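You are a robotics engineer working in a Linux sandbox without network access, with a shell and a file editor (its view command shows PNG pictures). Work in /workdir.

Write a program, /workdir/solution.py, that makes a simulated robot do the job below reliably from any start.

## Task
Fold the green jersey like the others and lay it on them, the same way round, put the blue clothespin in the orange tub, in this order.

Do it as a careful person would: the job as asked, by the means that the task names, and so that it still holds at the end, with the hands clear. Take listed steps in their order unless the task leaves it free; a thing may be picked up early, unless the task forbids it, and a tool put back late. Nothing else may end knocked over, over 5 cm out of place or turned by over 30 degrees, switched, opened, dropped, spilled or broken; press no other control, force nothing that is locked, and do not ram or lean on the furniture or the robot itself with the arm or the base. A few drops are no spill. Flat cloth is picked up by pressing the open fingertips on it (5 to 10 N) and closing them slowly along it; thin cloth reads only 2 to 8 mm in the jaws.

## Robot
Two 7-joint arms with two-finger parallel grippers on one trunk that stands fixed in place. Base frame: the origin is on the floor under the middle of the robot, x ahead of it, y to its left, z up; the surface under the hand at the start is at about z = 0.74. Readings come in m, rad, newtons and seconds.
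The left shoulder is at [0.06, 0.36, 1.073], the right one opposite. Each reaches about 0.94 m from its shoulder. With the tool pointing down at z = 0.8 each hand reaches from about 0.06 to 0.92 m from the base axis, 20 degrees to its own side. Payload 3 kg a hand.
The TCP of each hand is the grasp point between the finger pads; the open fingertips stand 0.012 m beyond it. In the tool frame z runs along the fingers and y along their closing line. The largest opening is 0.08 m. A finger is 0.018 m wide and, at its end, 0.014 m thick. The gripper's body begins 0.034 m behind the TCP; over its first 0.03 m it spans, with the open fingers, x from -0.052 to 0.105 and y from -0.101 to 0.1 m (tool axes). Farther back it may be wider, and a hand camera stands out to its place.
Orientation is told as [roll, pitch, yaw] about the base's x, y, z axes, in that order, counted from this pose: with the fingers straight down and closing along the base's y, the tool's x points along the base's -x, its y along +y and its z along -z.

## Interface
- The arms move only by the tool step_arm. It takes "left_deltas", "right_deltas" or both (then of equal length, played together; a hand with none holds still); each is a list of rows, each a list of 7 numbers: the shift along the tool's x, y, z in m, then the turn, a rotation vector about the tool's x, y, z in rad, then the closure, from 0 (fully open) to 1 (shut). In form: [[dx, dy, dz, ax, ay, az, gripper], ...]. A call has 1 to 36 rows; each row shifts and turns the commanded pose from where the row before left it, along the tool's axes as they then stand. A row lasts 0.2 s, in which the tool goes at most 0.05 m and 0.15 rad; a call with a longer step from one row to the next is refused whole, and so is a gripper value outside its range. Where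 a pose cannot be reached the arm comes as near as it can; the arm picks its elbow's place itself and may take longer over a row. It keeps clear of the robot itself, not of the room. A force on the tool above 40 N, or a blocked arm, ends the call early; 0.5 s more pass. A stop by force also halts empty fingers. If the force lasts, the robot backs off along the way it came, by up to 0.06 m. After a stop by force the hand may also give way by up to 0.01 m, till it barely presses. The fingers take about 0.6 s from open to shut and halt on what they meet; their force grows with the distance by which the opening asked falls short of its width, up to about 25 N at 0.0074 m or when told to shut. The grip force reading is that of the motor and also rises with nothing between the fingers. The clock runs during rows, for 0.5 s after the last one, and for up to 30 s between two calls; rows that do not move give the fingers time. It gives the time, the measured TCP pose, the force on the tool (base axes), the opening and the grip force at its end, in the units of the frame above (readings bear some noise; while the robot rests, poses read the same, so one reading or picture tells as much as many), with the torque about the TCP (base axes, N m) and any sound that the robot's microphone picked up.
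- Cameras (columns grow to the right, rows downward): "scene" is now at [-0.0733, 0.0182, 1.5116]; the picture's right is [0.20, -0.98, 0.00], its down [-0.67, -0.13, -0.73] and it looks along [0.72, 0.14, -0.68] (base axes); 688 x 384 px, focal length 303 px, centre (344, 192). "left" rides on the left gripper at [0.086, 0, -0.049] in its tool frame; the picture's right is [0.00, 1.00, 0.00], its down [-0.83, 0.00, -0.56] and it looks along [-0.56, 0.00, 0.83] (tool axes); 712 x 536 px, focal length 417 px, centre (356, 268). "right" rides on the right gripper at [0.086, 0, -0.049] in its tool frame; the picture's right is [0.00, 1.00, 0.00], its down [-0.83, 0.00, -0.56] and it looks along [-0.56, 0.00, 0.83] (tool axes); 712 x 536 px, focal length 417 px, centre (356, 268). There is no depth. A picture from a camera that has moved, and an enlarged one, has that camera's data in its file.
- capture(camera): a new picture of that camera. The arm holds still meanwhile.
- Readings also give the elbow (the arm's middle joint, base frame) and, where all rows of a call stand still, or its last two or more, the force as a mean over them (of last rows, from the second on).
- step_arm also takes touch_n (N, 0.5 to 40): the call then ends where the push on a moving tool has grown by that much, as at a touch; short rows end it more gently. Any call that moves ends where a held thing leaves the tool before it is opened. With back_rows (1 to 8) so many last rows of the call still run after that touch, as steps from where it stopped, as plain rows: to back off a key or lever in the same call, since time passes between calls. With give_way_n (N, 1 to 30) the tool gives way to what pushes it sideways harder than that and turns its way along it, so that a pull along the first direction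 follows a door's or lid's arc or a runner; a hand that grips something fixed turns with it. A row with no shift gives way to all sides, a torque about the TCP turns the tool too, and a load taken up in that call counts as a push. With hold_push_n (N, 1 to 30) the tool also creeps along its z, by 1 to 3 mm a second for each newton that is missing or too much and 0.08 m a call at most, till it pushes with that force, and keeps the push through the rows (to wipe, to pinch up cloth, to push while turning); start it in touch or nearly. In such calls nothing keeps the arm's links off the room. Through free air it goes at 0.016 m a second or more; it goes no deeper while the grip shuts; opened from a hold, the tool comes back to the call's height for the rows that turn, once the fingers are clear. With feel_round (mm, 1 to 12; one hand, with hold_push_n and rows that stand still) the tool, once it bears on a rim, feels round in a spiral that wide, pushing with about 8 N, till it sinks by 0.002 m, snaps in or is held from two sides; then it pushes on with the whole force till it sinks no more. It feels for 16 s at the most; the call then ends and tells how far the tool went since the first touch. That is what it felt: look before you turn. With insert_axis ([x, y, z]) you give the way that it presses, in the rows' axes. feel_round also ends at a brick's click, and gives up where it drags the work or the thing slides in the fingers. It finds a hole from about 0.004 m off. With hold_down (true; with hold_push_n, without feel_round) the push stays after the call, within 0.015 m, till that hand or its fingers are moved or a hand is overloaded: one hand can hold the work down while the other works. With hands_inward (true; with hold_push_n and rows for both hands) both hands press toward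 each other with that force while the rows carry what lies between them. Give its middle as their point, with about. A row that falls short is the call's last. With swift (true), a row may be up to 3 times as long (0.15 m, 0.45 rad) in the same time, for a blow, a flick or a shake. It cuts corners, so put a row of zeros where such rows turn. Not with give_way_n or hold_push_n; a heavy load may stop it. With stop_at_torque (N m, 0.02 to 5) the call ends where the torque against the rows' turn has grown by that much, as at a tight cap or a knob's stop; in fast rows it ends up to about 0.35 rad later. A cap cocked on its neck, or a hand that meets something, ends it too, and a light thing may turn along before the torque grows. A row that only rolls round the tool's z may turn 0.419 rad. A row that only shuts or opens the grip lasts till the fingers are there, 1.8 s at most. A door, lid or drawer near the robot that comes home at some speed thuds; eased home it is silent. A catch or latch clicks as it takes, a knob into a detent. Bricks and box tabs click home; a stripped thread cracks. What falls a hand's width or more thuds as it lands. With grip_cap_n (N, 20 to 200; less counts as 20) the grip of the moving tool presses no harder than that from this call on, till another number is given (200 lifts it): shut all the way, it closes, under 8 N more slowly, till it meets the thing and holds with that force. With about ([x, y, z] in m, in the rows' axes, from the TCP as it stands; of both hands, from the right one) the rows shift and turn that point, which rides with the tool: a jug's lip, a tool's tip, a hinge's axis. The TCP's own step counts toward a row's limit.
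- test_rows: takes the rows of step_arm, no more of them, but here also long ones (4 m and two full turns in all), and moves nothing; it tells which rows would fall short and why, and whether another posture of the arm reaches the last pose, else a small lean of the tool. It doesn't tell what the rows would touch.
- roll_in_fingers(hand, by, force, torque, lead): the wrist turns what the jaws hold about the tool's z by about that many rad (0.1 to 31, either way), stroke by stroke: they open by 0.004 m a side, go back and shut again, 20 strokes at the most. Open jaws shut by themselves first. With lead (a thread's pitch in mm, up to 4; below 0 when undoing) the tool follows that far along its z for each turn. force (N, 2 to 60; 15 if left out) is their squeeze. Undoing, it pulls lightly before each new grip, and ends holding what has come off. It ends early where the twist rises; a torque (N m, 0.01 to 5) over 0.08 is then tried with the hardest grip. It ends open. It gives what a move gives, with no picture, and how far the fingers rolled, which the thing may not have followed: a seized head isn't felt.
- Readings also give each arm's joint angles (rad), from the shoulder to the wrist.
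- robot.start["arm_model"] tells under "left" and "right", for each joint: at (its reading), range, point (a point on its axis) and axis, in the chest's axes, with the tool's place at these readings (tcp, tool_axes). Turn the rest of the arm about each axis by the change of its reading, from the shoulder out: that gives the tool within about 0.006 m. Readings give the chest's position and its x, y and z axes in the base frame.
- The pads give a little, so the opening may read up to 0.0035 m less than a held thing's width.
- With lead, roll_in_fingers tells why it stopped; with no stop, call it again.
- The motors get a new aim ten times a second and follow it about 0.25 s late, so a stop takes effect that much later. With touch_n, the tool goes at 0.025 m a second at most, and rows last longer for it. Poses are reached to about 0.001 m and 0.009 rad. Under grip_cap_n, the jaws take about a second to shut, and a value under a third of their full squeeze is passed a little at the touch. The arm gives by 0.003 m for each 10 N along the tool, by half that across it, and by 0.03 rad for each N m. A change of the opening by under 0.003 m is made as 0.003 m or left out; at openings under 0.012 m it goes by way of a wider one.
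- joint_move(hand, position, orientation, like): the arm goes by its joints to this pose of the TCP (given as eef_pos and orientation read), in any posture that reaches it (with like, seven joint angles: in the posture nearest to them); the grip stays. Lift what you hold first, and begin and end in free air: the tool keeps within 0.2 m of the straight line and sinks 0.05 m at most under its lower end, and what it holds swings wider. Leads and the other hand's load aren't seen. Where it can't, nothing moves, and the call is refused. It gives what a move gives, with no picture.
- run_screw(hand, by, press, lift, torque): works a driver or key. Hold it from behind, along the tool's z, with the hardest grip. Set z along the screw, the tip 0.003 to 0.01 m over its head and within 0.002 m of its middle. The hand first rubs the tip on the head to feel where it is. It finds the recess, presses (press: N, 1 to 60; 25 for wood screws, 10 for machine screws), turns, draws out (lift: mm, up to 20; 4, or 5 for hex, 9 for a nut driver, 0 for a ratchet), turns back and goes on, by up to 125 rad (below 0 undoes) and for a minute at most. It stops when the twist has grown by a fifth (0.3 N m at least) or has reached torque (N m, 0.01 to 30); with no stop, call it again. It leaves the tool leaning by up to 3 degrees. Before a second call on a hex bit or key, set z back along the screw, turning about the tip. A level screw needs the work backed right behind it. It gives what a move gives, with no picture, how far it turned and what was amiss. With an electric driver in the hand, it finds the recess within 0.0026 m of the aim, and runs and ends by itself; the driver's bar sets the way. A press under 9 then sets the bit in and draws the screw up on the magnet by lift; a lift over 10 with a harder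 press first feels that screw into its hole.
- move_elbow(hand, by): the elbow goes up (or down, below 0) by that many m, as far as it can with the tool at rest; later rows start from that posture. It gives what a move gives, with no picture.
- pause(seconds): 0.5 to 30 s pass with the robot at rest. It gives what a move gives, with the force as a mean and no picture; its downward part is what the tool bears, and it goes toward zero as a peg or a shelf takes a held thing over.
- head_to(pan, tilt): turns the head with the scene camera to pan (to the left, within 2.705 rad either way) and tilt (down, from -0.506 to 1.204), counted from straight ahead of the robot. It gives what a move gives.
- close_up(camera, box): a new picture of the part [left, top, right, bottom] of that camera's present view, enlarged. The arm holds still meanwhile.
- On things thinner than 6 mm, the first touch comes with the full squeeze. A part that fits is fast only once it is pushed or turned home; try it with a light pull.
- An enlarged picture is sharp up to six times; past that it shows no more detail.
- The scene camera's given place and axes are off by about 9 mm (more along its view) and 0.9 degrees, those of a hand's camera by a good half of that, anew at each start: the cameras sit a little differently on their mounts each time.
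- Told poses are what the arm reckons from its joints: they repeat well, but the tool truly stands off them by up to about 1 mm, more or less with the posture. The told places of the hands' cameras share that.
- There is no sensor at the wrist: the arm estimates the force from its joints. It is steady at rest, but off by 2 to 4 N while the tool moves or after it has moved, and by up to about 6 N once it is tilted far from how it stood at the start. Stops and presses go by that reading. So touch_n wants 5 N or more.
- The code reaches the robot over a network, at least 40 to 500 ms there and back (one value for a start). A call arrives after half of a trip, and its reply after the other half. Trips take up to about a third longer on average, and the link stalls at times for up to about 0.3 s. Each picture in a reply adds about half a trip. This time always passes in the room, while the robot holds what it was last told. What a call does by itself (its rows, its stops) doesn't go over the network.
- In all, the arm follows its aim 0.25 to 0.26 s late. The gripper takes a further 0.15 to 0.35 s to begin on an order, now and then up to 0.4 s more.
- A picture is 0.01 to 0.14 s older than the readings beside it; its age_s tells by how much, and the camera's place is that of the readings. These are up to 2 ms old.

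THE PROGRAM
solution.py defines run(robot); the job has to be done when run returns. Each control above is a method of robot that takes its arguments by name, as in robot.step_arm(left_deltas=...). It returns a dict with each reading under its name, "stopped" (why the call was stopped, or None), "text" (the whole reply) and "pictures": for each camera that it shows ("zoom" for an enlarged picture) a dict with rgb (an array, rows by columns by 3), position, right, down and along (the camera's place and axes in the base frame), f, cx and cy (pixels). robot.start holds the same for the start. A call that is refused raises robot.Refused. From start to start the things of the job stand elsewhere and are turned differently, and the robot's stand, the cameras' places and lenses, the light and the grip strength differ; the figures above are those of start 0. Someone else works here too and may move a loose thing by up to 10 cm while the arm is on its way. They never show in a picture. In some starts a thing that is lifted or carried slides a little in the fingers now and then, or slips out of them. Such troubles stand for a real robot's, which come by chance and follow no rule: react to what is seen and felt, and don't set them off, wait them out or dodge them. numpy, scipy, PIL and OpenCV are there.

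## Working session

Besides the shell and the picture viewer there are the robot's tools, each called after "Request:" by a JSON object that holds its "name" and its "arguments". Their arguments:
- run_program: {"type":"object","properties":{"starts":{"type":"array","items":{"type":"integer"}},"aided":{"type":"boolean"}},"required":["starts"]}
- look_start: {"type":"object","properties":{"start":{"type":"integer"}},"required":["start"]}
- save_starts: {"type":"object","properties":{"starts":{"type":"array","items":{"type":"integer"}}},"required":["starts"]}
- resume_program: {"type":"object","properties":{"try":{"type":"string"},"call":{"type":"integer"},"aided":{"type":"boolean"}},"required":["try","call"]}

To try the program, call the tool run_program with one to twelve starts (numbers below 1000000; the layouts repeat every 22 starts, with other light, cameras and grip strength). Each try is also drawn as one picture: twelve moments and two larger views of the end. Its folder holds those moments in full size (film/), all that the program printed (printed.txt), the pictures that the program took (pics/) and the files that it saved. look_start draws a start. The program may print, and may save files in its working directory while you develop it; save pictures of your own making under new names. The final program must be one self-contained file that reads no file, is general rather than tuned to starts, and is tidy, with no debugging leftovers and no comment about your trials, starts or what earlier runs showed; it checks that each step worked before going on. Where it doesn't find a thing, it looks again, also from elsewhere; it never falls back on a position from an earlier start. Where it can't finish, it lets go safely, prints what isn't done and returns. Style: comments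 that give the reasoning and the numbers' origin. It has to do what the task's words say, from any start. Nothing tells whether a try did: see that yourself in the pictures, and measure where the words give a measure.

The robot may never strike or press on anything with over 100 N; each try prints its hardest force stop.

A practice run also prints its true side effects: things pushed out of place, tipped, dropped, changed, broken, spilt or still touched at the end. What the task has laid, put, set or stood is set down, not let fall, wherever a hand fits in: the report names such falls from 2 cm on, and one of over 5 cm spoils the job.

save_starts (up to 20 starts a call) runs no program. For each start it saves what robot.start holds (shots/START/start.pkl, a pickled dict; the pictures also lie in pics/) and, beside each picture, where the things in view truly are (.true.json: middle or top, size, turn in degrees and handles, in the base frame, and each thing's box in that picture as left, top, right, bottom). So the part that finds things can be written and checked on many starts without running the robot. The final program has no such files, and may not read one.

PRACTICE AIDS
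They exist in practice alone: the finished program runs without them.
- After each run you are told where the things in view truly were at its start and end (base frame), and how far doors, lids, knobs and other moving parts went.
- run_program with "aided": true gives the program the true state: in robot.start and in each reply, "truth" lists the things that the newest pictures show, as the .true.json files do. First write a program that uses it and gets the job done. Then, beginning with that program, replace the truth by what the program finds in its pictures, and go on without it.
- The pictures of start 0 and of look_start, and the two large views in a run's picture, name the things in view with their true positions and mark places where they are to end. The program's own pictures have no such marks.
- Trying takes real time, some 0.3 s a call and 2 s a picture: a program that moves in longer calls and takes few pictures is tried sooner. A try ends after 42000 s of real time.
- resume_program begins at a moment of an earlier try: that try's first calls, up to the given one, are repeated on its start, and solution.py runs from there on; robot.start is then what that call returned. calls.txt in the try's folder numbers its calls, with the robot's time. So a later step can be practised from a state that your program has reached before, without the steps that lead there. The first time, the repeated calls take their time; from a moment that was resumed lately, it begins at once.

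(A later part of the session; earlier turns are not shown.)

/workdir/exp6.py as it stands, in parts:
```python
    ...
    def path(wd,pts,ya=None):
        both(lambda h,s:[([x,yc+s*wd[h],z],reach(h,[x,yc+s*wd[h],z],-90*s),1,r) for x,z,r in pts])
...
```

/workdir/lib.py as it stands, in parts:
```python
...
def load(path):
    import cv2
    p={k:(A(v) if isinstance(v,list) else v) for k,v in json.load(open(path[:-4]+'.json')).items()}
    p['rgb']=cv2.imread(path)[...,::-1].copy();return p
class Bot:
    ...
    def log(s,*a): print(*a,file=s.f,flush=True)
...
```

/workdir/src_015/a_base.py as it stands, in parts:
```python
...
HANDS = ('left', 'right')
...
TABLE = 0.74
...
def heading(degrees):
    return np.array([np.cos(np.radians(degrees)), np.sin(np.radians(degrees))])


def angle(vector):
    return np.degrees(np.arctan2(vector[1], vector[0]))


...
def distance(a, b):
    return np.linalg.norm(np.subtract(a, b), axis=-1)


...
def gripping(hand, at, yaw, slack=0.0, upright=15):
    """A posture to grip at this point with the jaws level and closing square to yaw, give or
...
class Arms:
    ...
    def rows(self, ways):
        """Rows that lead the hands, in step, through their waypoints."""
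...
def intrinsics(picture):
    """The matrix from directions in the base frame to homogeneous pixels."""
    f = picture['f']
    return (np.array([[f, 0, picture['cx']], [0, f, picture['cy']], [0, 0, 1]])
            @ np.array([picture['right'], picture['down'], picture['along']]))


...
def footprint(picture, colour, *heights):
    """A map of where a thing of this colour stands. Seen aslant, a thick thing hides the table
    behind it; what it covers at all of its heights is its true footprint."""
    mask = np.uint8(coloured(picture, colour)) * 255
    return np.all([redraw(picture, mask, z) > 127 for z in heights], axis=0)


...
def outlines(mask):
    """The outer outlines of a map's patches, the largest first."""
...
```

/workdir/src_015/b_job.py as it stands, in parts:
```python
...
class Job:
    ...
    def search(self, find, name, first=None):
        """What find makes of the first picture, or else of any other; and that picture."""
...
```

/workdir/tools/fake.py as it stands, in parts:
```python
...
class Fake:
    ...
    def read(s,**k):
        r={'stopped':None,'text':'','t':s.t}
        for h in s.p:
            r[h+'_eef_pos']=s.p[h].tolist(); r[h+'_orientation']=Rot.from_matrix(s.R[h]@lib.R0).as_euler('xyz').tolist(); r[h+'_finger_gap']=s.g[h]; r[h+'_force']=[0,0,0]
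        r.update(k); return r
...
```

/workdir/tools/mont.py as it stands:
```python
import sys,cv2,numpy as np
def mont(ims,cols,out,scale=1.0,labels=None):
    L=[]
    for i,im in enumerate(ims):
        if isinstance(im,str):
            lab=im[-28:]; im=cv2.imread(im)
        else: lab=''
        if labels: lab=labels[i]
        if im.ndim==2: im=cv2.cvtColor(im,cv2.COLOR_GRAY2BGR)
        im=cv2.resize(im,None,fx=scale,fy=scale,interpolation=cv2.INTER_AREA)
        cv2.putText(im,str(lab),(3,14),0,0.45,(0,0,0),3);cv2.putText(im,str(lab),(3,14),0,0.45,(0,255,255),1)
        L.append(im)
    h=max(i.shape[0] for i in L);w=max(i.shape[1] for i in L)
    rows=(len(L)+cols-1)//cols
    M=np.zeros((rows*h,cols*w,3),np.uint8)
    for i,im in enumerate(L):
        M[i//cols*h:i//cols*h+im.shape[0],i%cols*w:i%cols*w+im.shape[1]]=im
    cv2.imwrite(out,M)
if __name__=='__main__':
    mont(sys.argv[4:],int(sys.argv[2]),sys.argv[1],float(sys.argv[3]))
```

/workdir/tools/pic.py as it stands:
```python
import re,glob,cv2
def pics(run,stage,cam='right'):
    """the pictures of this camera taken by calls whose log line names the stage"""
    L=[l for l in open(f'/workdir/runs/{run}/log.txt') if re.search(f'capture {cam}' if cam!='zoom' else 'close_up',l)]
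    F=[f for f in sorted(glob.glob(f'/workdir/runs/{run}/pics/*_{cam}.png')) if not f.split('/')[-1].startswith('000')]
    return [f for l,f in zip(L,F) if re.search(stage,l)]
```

View /tmp/m.png

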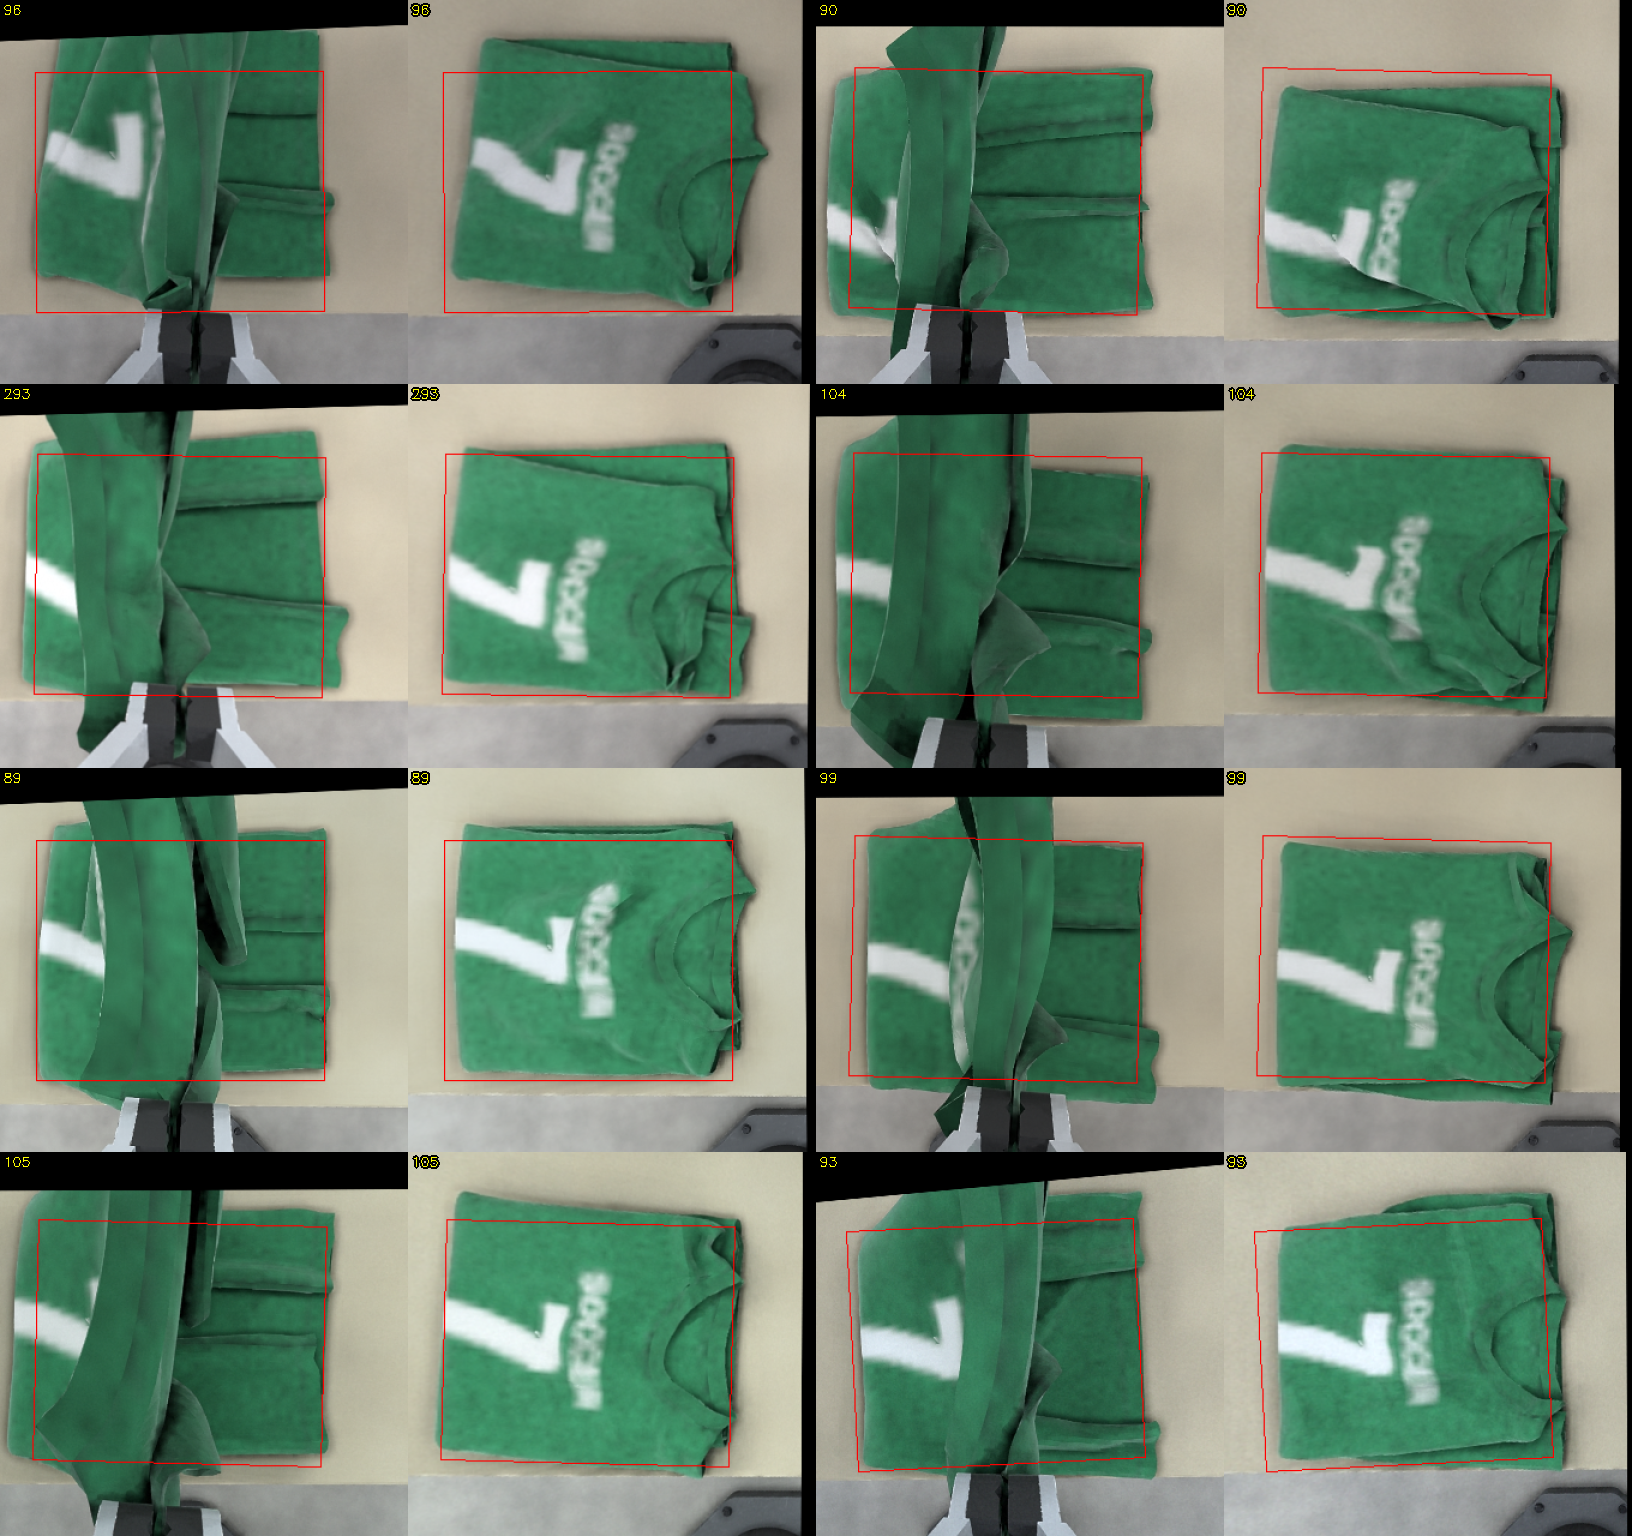

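```bash
cd /workdir; cat > tools/topv.py <<'E'
import sys; sys.path.insert(0,'/workdir/tools'); sys.path.insert(0,'/workdir')
from mont import mont
from pic import pics
import lib, cv2, numpy as np, re, glob
exec(open('/workdir/src/a_base.py').read())
def top(ps,z,x0,y0,w=0.34,h=0.32,c=0.001):
    """top view of one picture, or of a (left,right) pair"""
    out=[]
    for p in ps:
        corner=np.r_[x0+h/2,y0+w/2,z]-p['position']
        M=intrinsics(p)@np.c_[[0,-c,0],[-c,0,0],corner]
        out.append(cv2.warpPerspective(np.ascontiguousarray(p['rgb']),M,(int(w/c),int(h/c)),flags=cv2.INTER_LINEAR|cv2.WARP_INVERSE_MAP)[...,::-1].copy())
    if len(ps)==2:
        k=int((y0+w/2-(ps[0]['position'][1]+ps[1]['position'][1])/2)/c); out[0][:,k:]=out[1][:,k:]
    px=lambda P: np.int32(np.round(np.c_[(y0+w/2-np.atleast_2d(P)[:,1])/c,(x0+h/2-np.atleast_2d(P)[:,0])/c]))
    return out[0],px
def pair(d,stage,i=-1):
    return [lib.load(pics(d,stage,cam=c)[i]) for c in HANDS]
def hands(d,stage):
    R=[]
    for l in open(f'/workdir/runs/{d}/log.txt'):
        if re.search(stage,l): R.append({m[0]:np.array(eval(m[1])) for m in re.findall(r'\| ([lr]) n\d+ (\[[^]]*\])',l)})
    return R
E
cat > /tmp/a.py <<'E'
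exec(open('tools/topv.py').read())
ims=[];labs=[]
for s in (96,90,293,104,99,105):
    d=f'015_start{s}'
    for st,pin in (('flat_jersey/from','turn_over/pinch'),('fold_near_side/from','fold_near_side/pinch'),('strip/from','take_shoulders/pinch')):
        ps=pair(d,st); y=(ps[0]['position'][1]+ps[1]['position'][1])/2
        im,px=top(ps,0.745,0.69,y,0.6,0.44,0.001)
        H=hands(d,pin)
        for h in 'lr':
            p=[x[h] for x in H if h in x][-1]; cv2.circle(im,tuple(px(p[:2])[0].tolist()),5,(0,0,255),-1)
        ims.append(im); labs.append(s)
mont(ims,3,'/tmp/m.png',0.8,labs)
E
python3 /tmp/a.py
```

```text
(no output)
```

View /tmp/m.png

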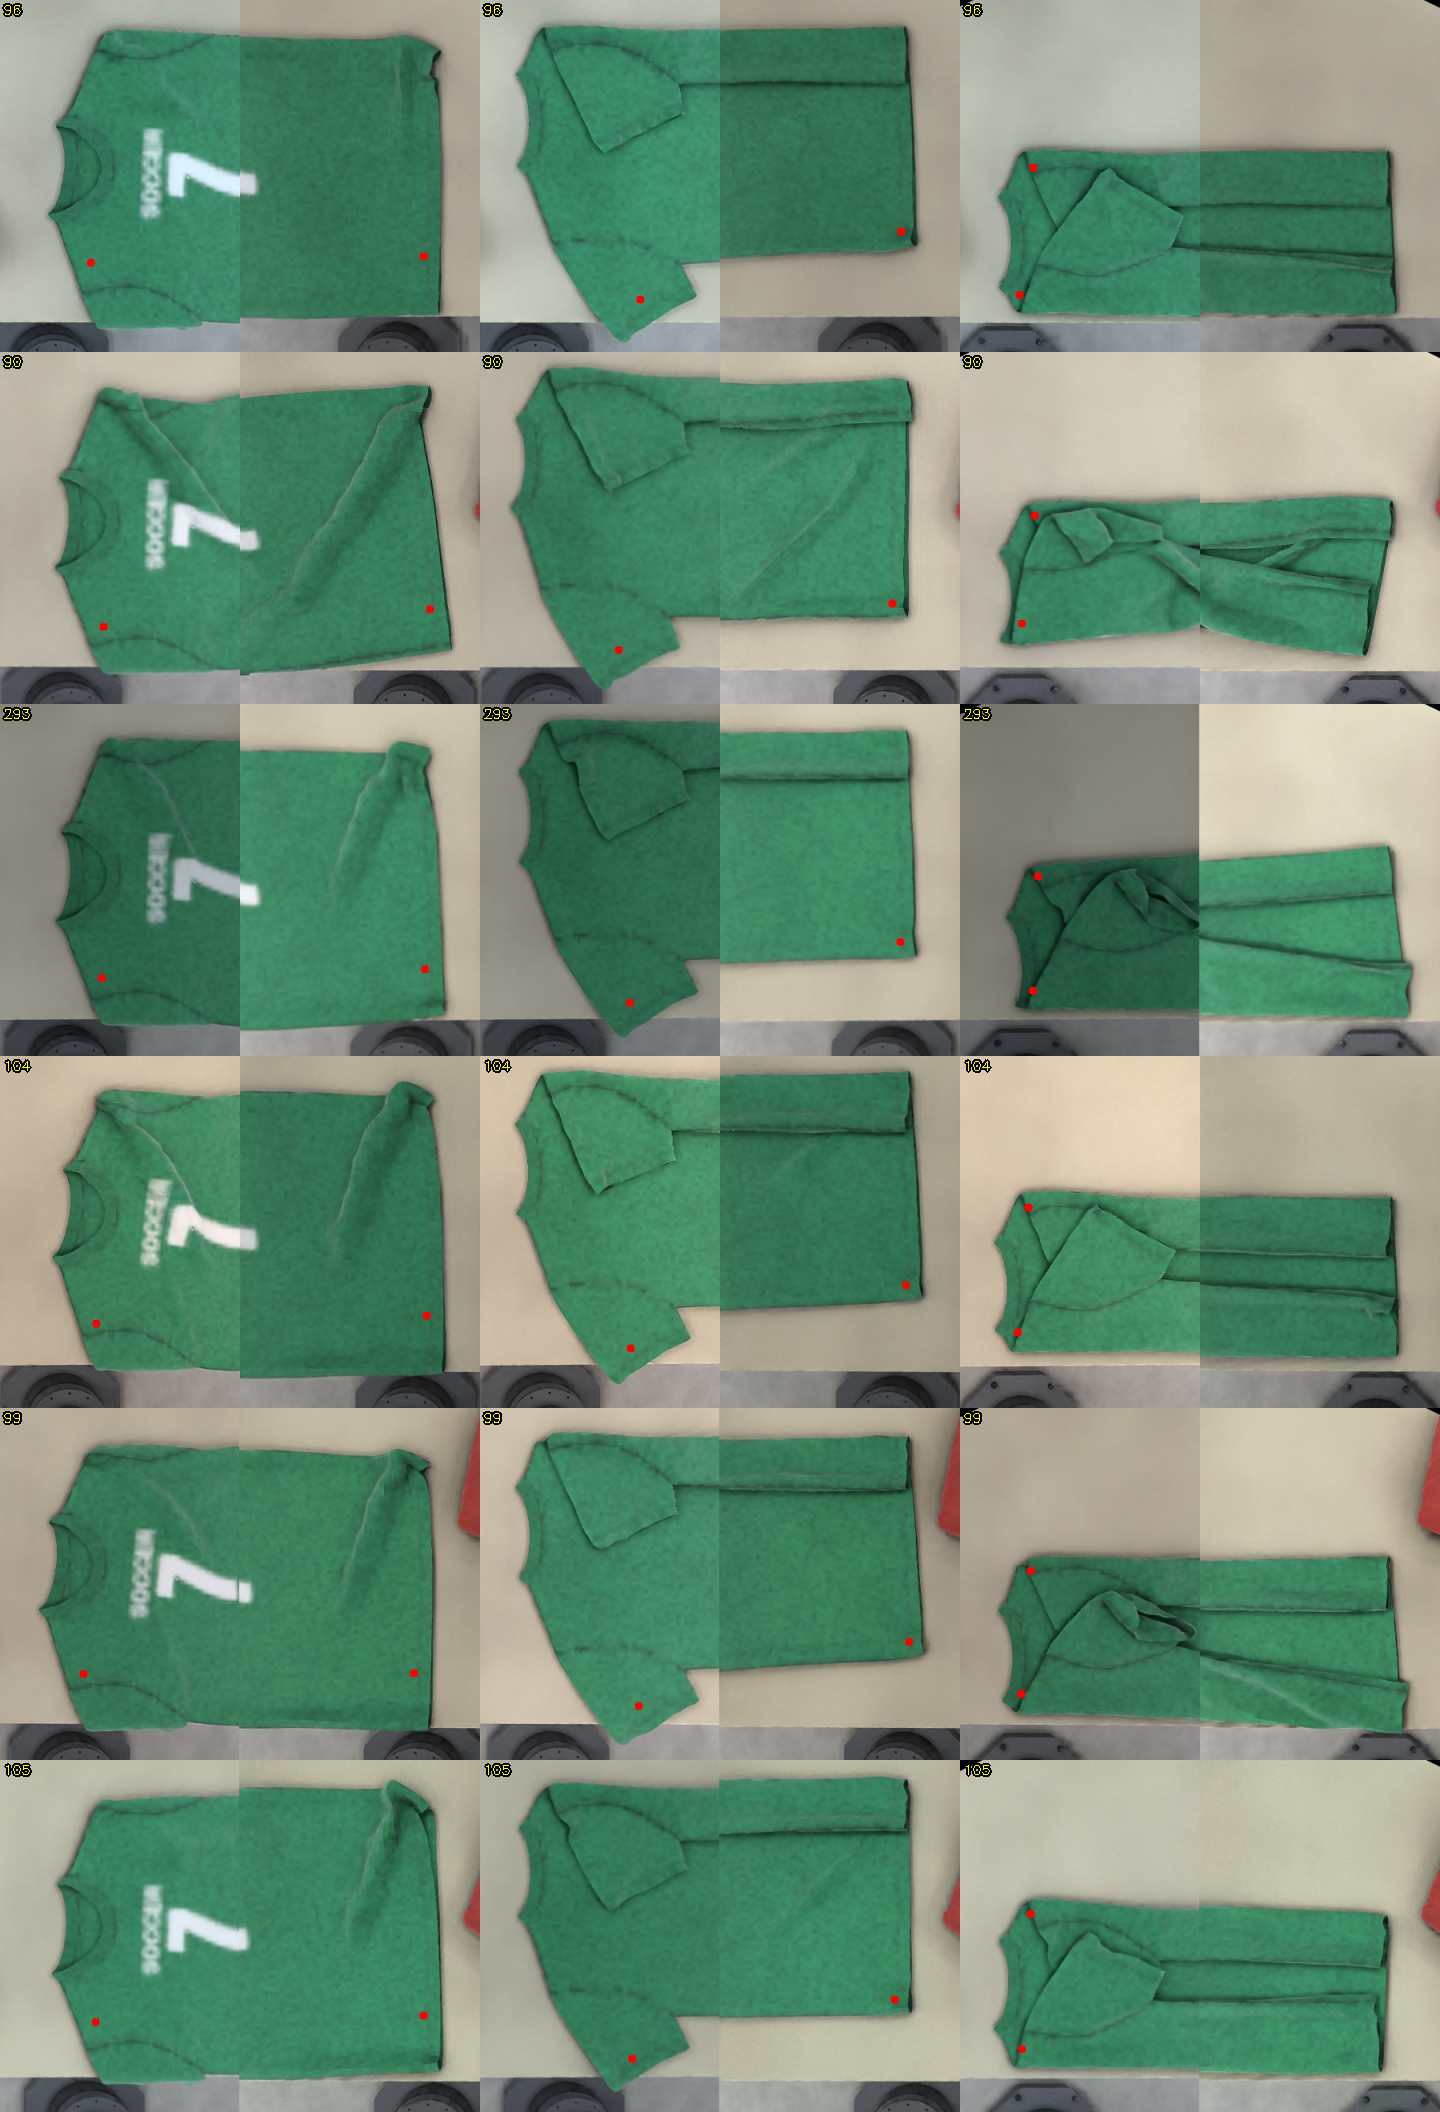

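```bash
cd /workdir; for d in runs/014_start* runs/015_start*; do echo "$d: $(grep -h 'fold_near_side/pinch\|_fold/fold_near_side\|and_lay/fold_near_side' $d/log.txt | sed 's/q\[[^]]*\]//g; s/.*real [0-9]* t [0-9.]*//; s/n[0-9]* \[[^]]*\] F\[[^,]*,[^,]*,//g' | tr '\n' ';' | cut -c1-200)"; grep -h "   strip" $d/log.txt | cut -c1-120; done
```

```text
runs/014_start271:  | l  11.0] gap 0.0047  | r  8.2] gap 0.005 ; | l  2.4] gap 0.0025  | r  -0.2] gap 0.0043 ;
   strip (F(0.613,-0.252 86.3), [[-0.095, 0.106], [-0.104, 0.094], [-0.098, 0.093]], np.float64(0.488))
runs/014_start66:  | l  7.1] gap 0.0034  | r  8.9] gap 0.0049 ; | l  -2.0] gap 0.0032  | r  2.1] gap 0.0047 ;
   strip (F(0.636,-0.142 90.0), [[-0.094, 0.088], [-0.096, 0.104], [-0.1, 0.106]], np.float64(0.49))
runs/014_start68:  | l  12.2] gap 0.0029  | r  8.3] gap 0.004 ; | l  0.6] gap 0.0029  | r  0.7] gap 0.004 ;
   strip (F(0.634,-0.247 92.2), [[-0.102, 0.095], [-0.094, 0.101], [-0.097, 0.106]], np.float64(0.484))
runs/014_start69:  | l  8.8] gap 0.0034  | r  7.4] gap 0.0048 ; | l  0.0] gap 0.0034  | r  1.4] gap 0.0046 ;
   strip (F(0.628,-0.246 90.3), [[-0.098, 0.098], [-0.095, 0.095], [-0.092, 0.096]], np.float64(0.488))
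runs/014_start70:  | l  9.9] gap 0.0037  | r  8.4] gap 0.0041 ; | l  -1.4] gap 0.0037  | r  1.8] gap 0.0037 ;
   strip (F(0.615,-0.224 88.8), [[-0.102, 0.107], [-0.104, 0.104], [-0.1, 0.102]], np.float64(0.477))
runs/014_start72:  | l  9.6] gap 0.0048  | r  6.2] gap 0.004 ; | l  0.1] gap 0.0048  | r  1.2] gap 0.004 ;
   strip (F(0.628,-0.280 89.4), [[-0.096, 0.096], [-0.102, 0.104], [-0.096, 0.104]], np.float64(0.478))
runs/014_start74:  | l  10.8] gap 0.0039  | r  6.3] gap 0.0039 ; | l  1.8] gap 0.0036  | r  2.9] gap 0.0036 ;
   strip (F(0.616,-0.274 88.5), [[-0.097, 0.094], [-0.098, 0.102], [-0.101, 0.107]], np.float64(0.484))
runs/014_start75:  | l  9.1] gap 0.0043  | r  7.6] gap 0.0038 ; | l  2.5] gap 0.0043  | r  0.2] gap 0.0038 ;
   strip (F(0.629,-0.248 89.1), [[-0.095, 0.103], [-0.095, 0.095], [-0.096, 0.097]], np.float64(0.491))
runs/014_start82:  | l  10.0] gap 0.0026  | r  7.6] gap 0.0047 ; | l  1.4] gap 0.0026  | r  0.5] gap 0.0044 ;
   strip (F(0.629,-0.248 89.7), [[-0.099, 0.101], [-0.097, 0.099], [-0.094, 0.101]], np.float64(0.492))
runs/014_start83: 
runs/014_start84:  | l  9.9] gap 0.0046  | r  11.0] gap 0.0036 ; | l  -0.4] gap 0.0042  | r  0.4] gap 0.0036 ;
   strip (F(0.619,-0.292 88.8), [[-0.098, 0.102], [-0.101, 0.106], [-0.102, 0.108]], np.float64(0.495))
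runs/014_start85:  | l  10.2] gap 0.0035  | r  7.3] gap 0.0046 ; | l  1.4] gap 0.0032  | r  -0.9] gap 0.0041 ;
   strip (F(0.625,-0.228 89.7), [[-0.099, 0.089], [-0.111, 0.095], [-0.108, 0.124]], np.float64(0.49))
runs/015_start103: 
runs/015_start104:  | l  6.1] gap 0.0041  | r  6.9] gap 0.0049 ; | l  -0.9] gap 0.0041  | r  -0.7] gap 0.0046 ;
   strip (F(0.632,-0.250 89.1), [[-0.096, 0.1], [-0.098, 0.096], [-0.097, 0.102]], np.float64(0.501))
runs/015_start105:  | l  8.2] gap 0.0029  | r  5.9] gap 0.0029 ; | l  0.3] gap 0.0029  | r  -1.6] gap 0.0029 ;
   strip (F(0.618,-0.158 88.5), [[-0.099, 0.099], [-0.099, 0.097], [-0.102, 0.104]], np.float64(0.486))
runs/015_start106:  | l  9.2] gap 0.003  | r  7.9] gap 0.0043 ; | l  0.8] gap 0.003  | r  0.6] gap 0.0043 ;
   strip (F(0.627,-0.280 89.7), [[-0.095, 0.097], [-0.101, 0.099], [-0.098, 0.103]], np.float64(0.484))
runs/015_start293:  | l  11.1] gap 0.0031  | r  9.5] gap 0.005 ; | l  0.0] gap 0.0031  | r  3.3] gap 0.0031 ;
   strip (F(0.620,-0.254 89.4), [[-0.098, 0.11], [-0.098, 0.09], [-0.092, 0.088]], np.float64(0.49))
runs/015_start89:  | l  9.5] gap 0.0053  | r  7.9] gap 0.005 ; | l  0.9] gap 0.0029  | r  0.6] gap 0.005 ;
   strip (F(0.632,-0.126 90.0), [[-0.098, 0.098], [-0.098, 0.1], [-0.094, 0.102]], np.float64(0.486))
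runs/015_start90:  | l  8.3] gap 0.0041  | r  6.4] gap 0.0051 ; | l  0.2] gap 0.0037  | r  1.1] gap 0.0034 ;
   strip (F(0.632,-0.232 88.5), [[-0.099, 0.095], [-0.07, 0.086], [-0.093, 0.077]], np.float64(0.477))
runs/015_start93:  | l  7.3] gap 0.0038  | r  9.0] gap 0.0058 ; | l  0.2] gap 0.0036  | r  2.0] gap 0.005 ;
   strip (F(0.640,-0.254 92.8), [[-0.113, 0.121], [-0.101, 0.097], [-0.092, 0.108]], np.float64(0.487))
runs/015_start94: 
runs/015_start96:  | l  8.5] gap 0.0043  | r  8.5] gap 0.0043 ; | l  -0.1] gap 0.0043  | r  -1.3] gap 0.004 ;
   strip (F(0.621,-0.306 90.3), [[-0.101, 0.099], [-0.097, 0.099], [-0.096, 0.104]], np.float64(0.492))
runs/015_start97:  | l  10.3] gap 0.0027  | r  6.6] gap 0.0049 ; | l  0.6] gap 0.0027  | r  -0.2] gap 0.0025 ;
   strip (F(0.626,-0.260 89.7), [[-0.11, 0.126], [-0.108, 0.11], [-0.105, 0.114]], np.float64(0.482))
runs/015_start99:  | l  5.9] gap 0.0037  | r  3.6] gap 0.003 ; | l  0.0] gap 0.0037  | r  -0.7] gap 0.003 ;
   strip (F(0.615,-0.214 88.5), [[-0.105, 0.107], [-0.099, 0.097], [-0.096, 0.098]], np.float64(0.497))
```

```bash
cd /workdir; cat > /tmp/a.py <<'E'
exec(open('tools/topv.py').read())
import pickle
ims=[];labs=[];rows=[]
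for d in sorted(glob.glob('runs/01[45]_start*')):
    d=d[5:]; s=int(d.split('start')[1])
    L=open(f'runs/{d}/log.txt').read().split('\n')
    l=[x for x in L if 'take_tip/pinch' in x and '| l' in x]
    if not l: continue
    at=np.array(eval(re.search(r'\| l n\d+ (\[[^]]*\])',l[-1])[1])); gap=re.search(r'gap ([\d.]+)',l[-1])[1]
    f=pics(d,'take_tip/look',cam='left')[-1]; p=lib.load(f)
    o=outlines(footprint(p,'green',TABLE+0.005))[0]; o=o[o[:,0]>0.54]
    tip=o[o[:,1]>o[:,1].max()-0.003].mean(axis=0); inward=angle(o[distance(o,tip)<0.05].mean(axis=0)-tip)
    pose=gripping('left',[*(tip+0.017*heading(inward)),TABLE+0.011],inward,75)
    J=[x for x in L if '   lowest' in x]
    f=pics(d,'lowest_corner',cam='right')[0]; im=cv2.imread(f)[60:460,236:476]
    rows.append((round(pose[0]),round(inward),s,im,gap))
rows.sort(key=lambda r:r[0]-r[1])
mont([r[3] for r in rows],8,'/tmp/m.png',0.9,[f'{r[2]} yaw{r[0]} in{r[1]} {r[4]}'+(' BAD' if r[2] in (83,84,90,93,97,103) else '') for r in rows])
E
python3 /tmp/a.py
```

```text
(no output)
```

View /tmp/m.png

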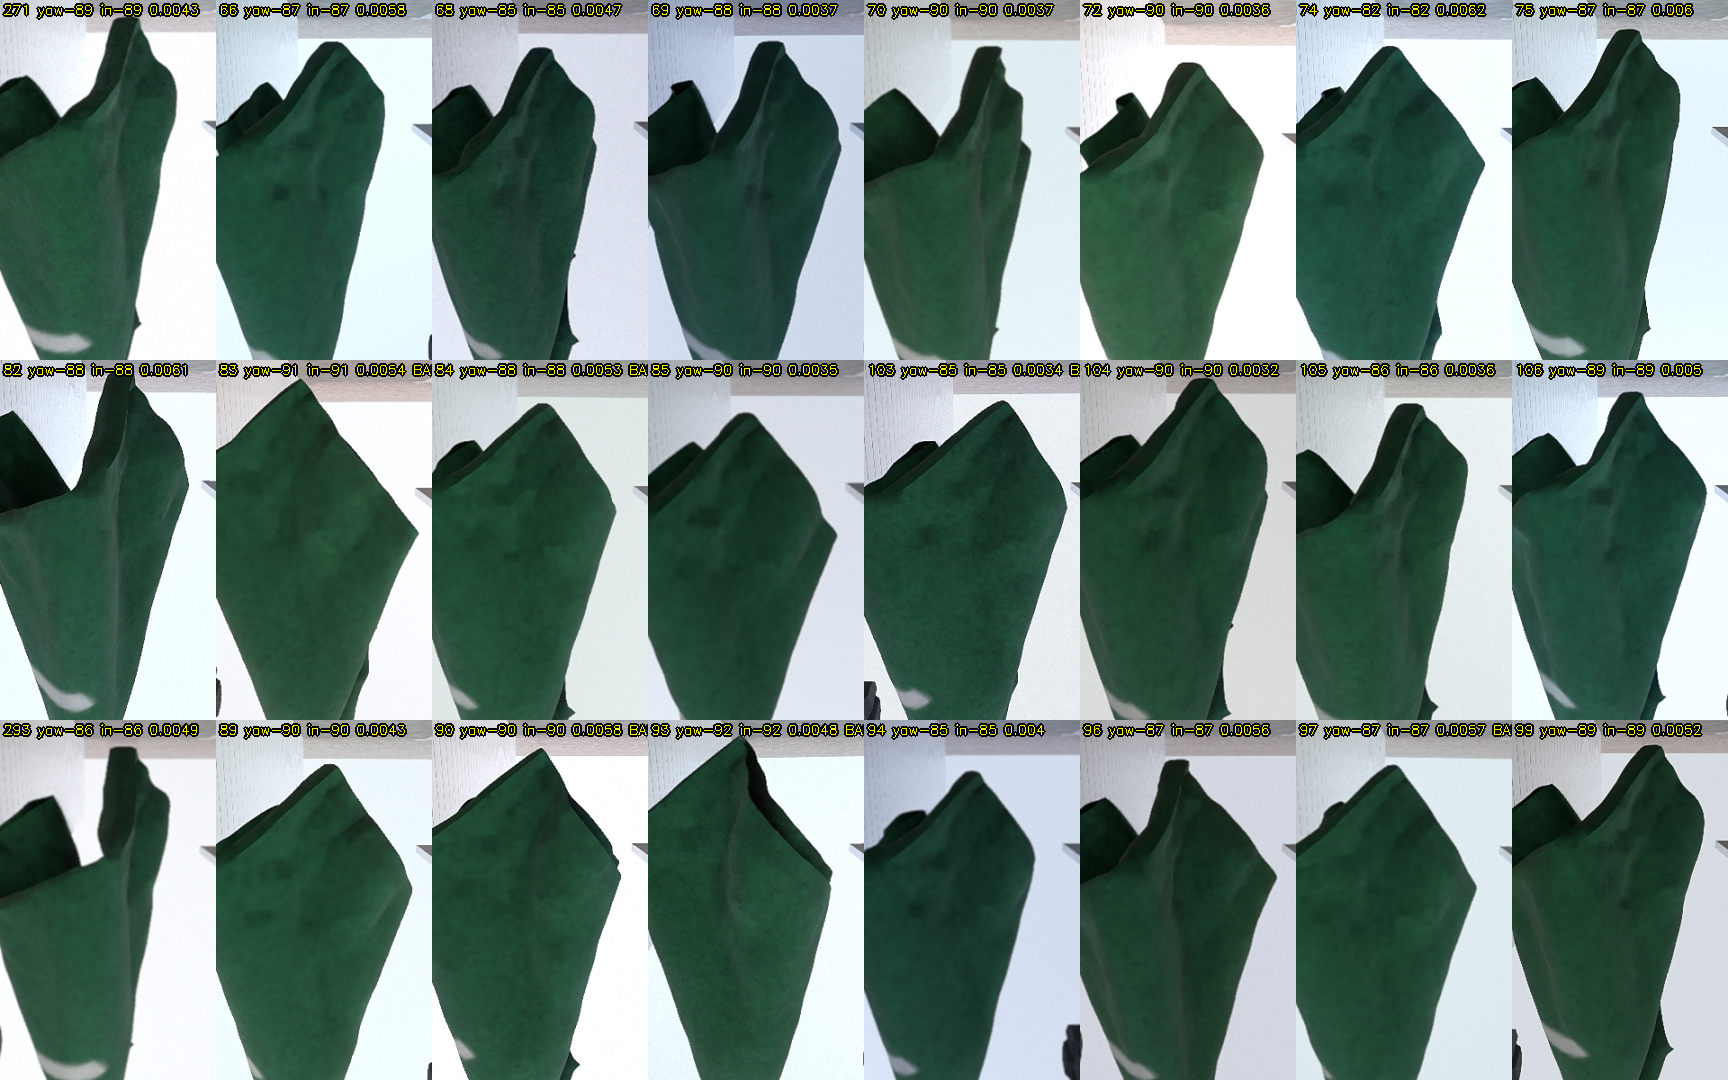

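```bash
cd /workdir; cat > /tmp/a.py <<'E'
import glob,re,numpy as np
K={0:(.786,-.261,21),1:(.697,-.253,-2),2:(.774,-.419,-21),3:(.754,-.469,16),4:(.761,-.366,5),5:(.715,-.478,30),6:(.726,-.519,-9),7:(.692,-.508,13),8:(.75,-.65,19),9:(.766,-.417,17),10:(.785,-.642,28),11:(.84,-.36,-16),12:(.80,-.632,-2),13:(.843,-.747,-30),14:(.788,-.604,-8),15:(.749,-.64,24),16:(.738,-.541,0),17:(.756,-.336,-29),18:(.688,-.547,18),19:(.758,-.392,21),20:(.793,-.696,-14),21:(.766,-.489,3)}
for d in sorted(glob.glob('runs/01[0-5]_start*')):
    s=int(d.split('start')[1]); t=0; out=[]; th=[]
    try: L=open(d+'/log.txt').read().split('\n')
    except: continue
    for l in L:
        m=re.search(r' t ([\d.]+)',l)
        if m: t=float(m[1])
        m=re.search(r'find_pile F\(([-\d.]+),([-\d.]+) ([-\d.]+)',l)
        if m:
            k=K[s%22]; e=np.hypot(float(m[1])-k[0],float(m[2])-k[1]); out.append(f'{t:.0f}s:{e*100:.0f}/{float(m[3])-k[2]:.0f}')
        m=re.search(r'find_thing F\(([-\d.]+),([-\d.]+) [-\d.]+ ([\d.]+)x',l)
        if m and float(m[3])<0.05: th.append(f'{t:.0f}s:{float(m[1])*100:.0f},{float(m[2])*100:.0f}')
    print(d[5:],' '.join(out[:4]),'| pin',' '.join(th[:7]))
E
python3 /tmp/a.py
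```

```text
010_start29  | pin 
010_start51  | pin 
010_start7  | pin 
010_start73  | pin 
010_start95  | pin 
011_start51  | pin 
011_start7  | pin 
011_start95  | pin 
012_start51  | pin 
012_start7  | pin 
012_start95  | pin 
013_start7  | pin 
013_start95  | pin 
014_start271 5s:3/0 9s:0/-0 216s:0/-0 | pin 10s:77,28 34s:75,27 36s:75,27 37s:75,27 46s:66,25 48s:66,25 60s:76,37
014_start66 5s:3/3 9s:1/-0 197s:1/-0 | pin 11s:82,35 39s:83,35 39s:83,35 51s:81,51 258s:81,51
014_start68 5s:2/0 8s:0/-0 192s:0/-0 | pin 10s:82,23 31s:81,23 32s:81,23 44s:81,38 230s:81,38
014_start69 5s:2/1 8s:2/-2 212s:2/-2 | pin 11s:83,17 40s:84,17 41s:84,17 57s:83,36 283s:83,36
014_start70 5s:1/1 8s:1/0 187s:1/1 | pin 10s:84,30 33s:84,28 34s:84,28 45s:83,39 251s:83,39
014_start72 4s:2/-1 7s:1/-2 236s:1/-2 | pin 9s:81,18 36s:80,18 36s:80,18 48s:80,33 291s:80,33
014_start74 5s:1/1 8s:1/1 188s:1/0 | pin 9s:75,4 31s:74,3 32s:74,2 46s:74,34 250s:74,34
014_start75 5s:2/1 9s:1/-1 210s:1/-1 | pin 12s:78,19 37s:78,20 38s:78,20 51s:78,38 277s:78,37
014_start82 5s:5/-16 8s:6/-16 191s:6/-16 | pin 9s:82,14 33s:81,14 34s:81,14 50s:81,37 256s:80,37
014_start83 6s:1/0 9s:1/1 | pin 11s:74,32 37s:73,32 38s:73,32 55s:73,44 198s:73,44
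014_start84 5s:2/-0 8s:0/-2 182s:0/-2 | pin 9s:76,17 31s:76,18 32s:76,18 43s:75,32 246s:75,32
014_start85 6s:1/2 9s:0/-0 205s:0/-1 | pin 12s:73,30 36s:73,29 37s:73,29 49s:76,39 270s:76,39
015_start103 5s:6/2 8s:6/-1 | pin 10s:75,10 33s:77,12 34s:77,12 35s:77,12 47s:77,32 131s:77,32
015_start104 5s:5/-16 8s:6/-17 234s:6/-17 | pin 11s:81,14 36s:81,15 37s:82,15 54s:81,36 346s:82,37
015_start105 7s:1/1 11s:0/1 234s:0/1 | pin 14s:74,32 44s:73,32 45s:73,32 62s:75,46 359s:75,46
015_start106 5s:2/-1 9s:1/-2 | pin 10s:78,18 34s:76,18 36s:76,18 48s:76,34 224s:76,34
015_start293 6s:3/3 10s:1/-0 222s:1/-0 | pin 12s:74,26 38s:75,26 39s:75,26 48s:68,26 50s:68,26 65s:76,38 314s:76,38
015_start89 5s:1/1 9s:0/-0 212s:0/-0 | pin 11s:79,38 40s:79,37 42s:79,37 54s:79,49 335s:79,49
015_start90 5s:1/-0 8s:1/-1 202s:1/-1 | pin 9s:82,23 31s:82,23 32s:82,23 43s:83,38 287s:83,38
015_start93 4s:5/2 7s:0/0 8s:0/1 200s:0/1 | pin 10s:74,20 31s:73,20 32s:73,20 44s:74,38 313s:74,38
015_start94 5s:1/0 8s:1/-1 | pin 10s:81,18 35s:80,18 36s:80,18 48s:80,33 170s:80,33
015_start96 5s:1/2 9s:1/0 234s:1/0 | pin 12s:74,2 36s:74,2 38s:74,2 52s:76,31 353s:76,31
015_start97 4s:2/-1 8s:0/-2 192s:1/-2 | pin 11s:79,19 34s:77,19 36s:77,19 48s:77,37 306s:77,38
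015_start99 6s:3/-1 8s:1/-1 213s:1/-1 | pin 12s:82,25 37s:82,26 38s:82,26 52s:81,41 314s:82,41
```

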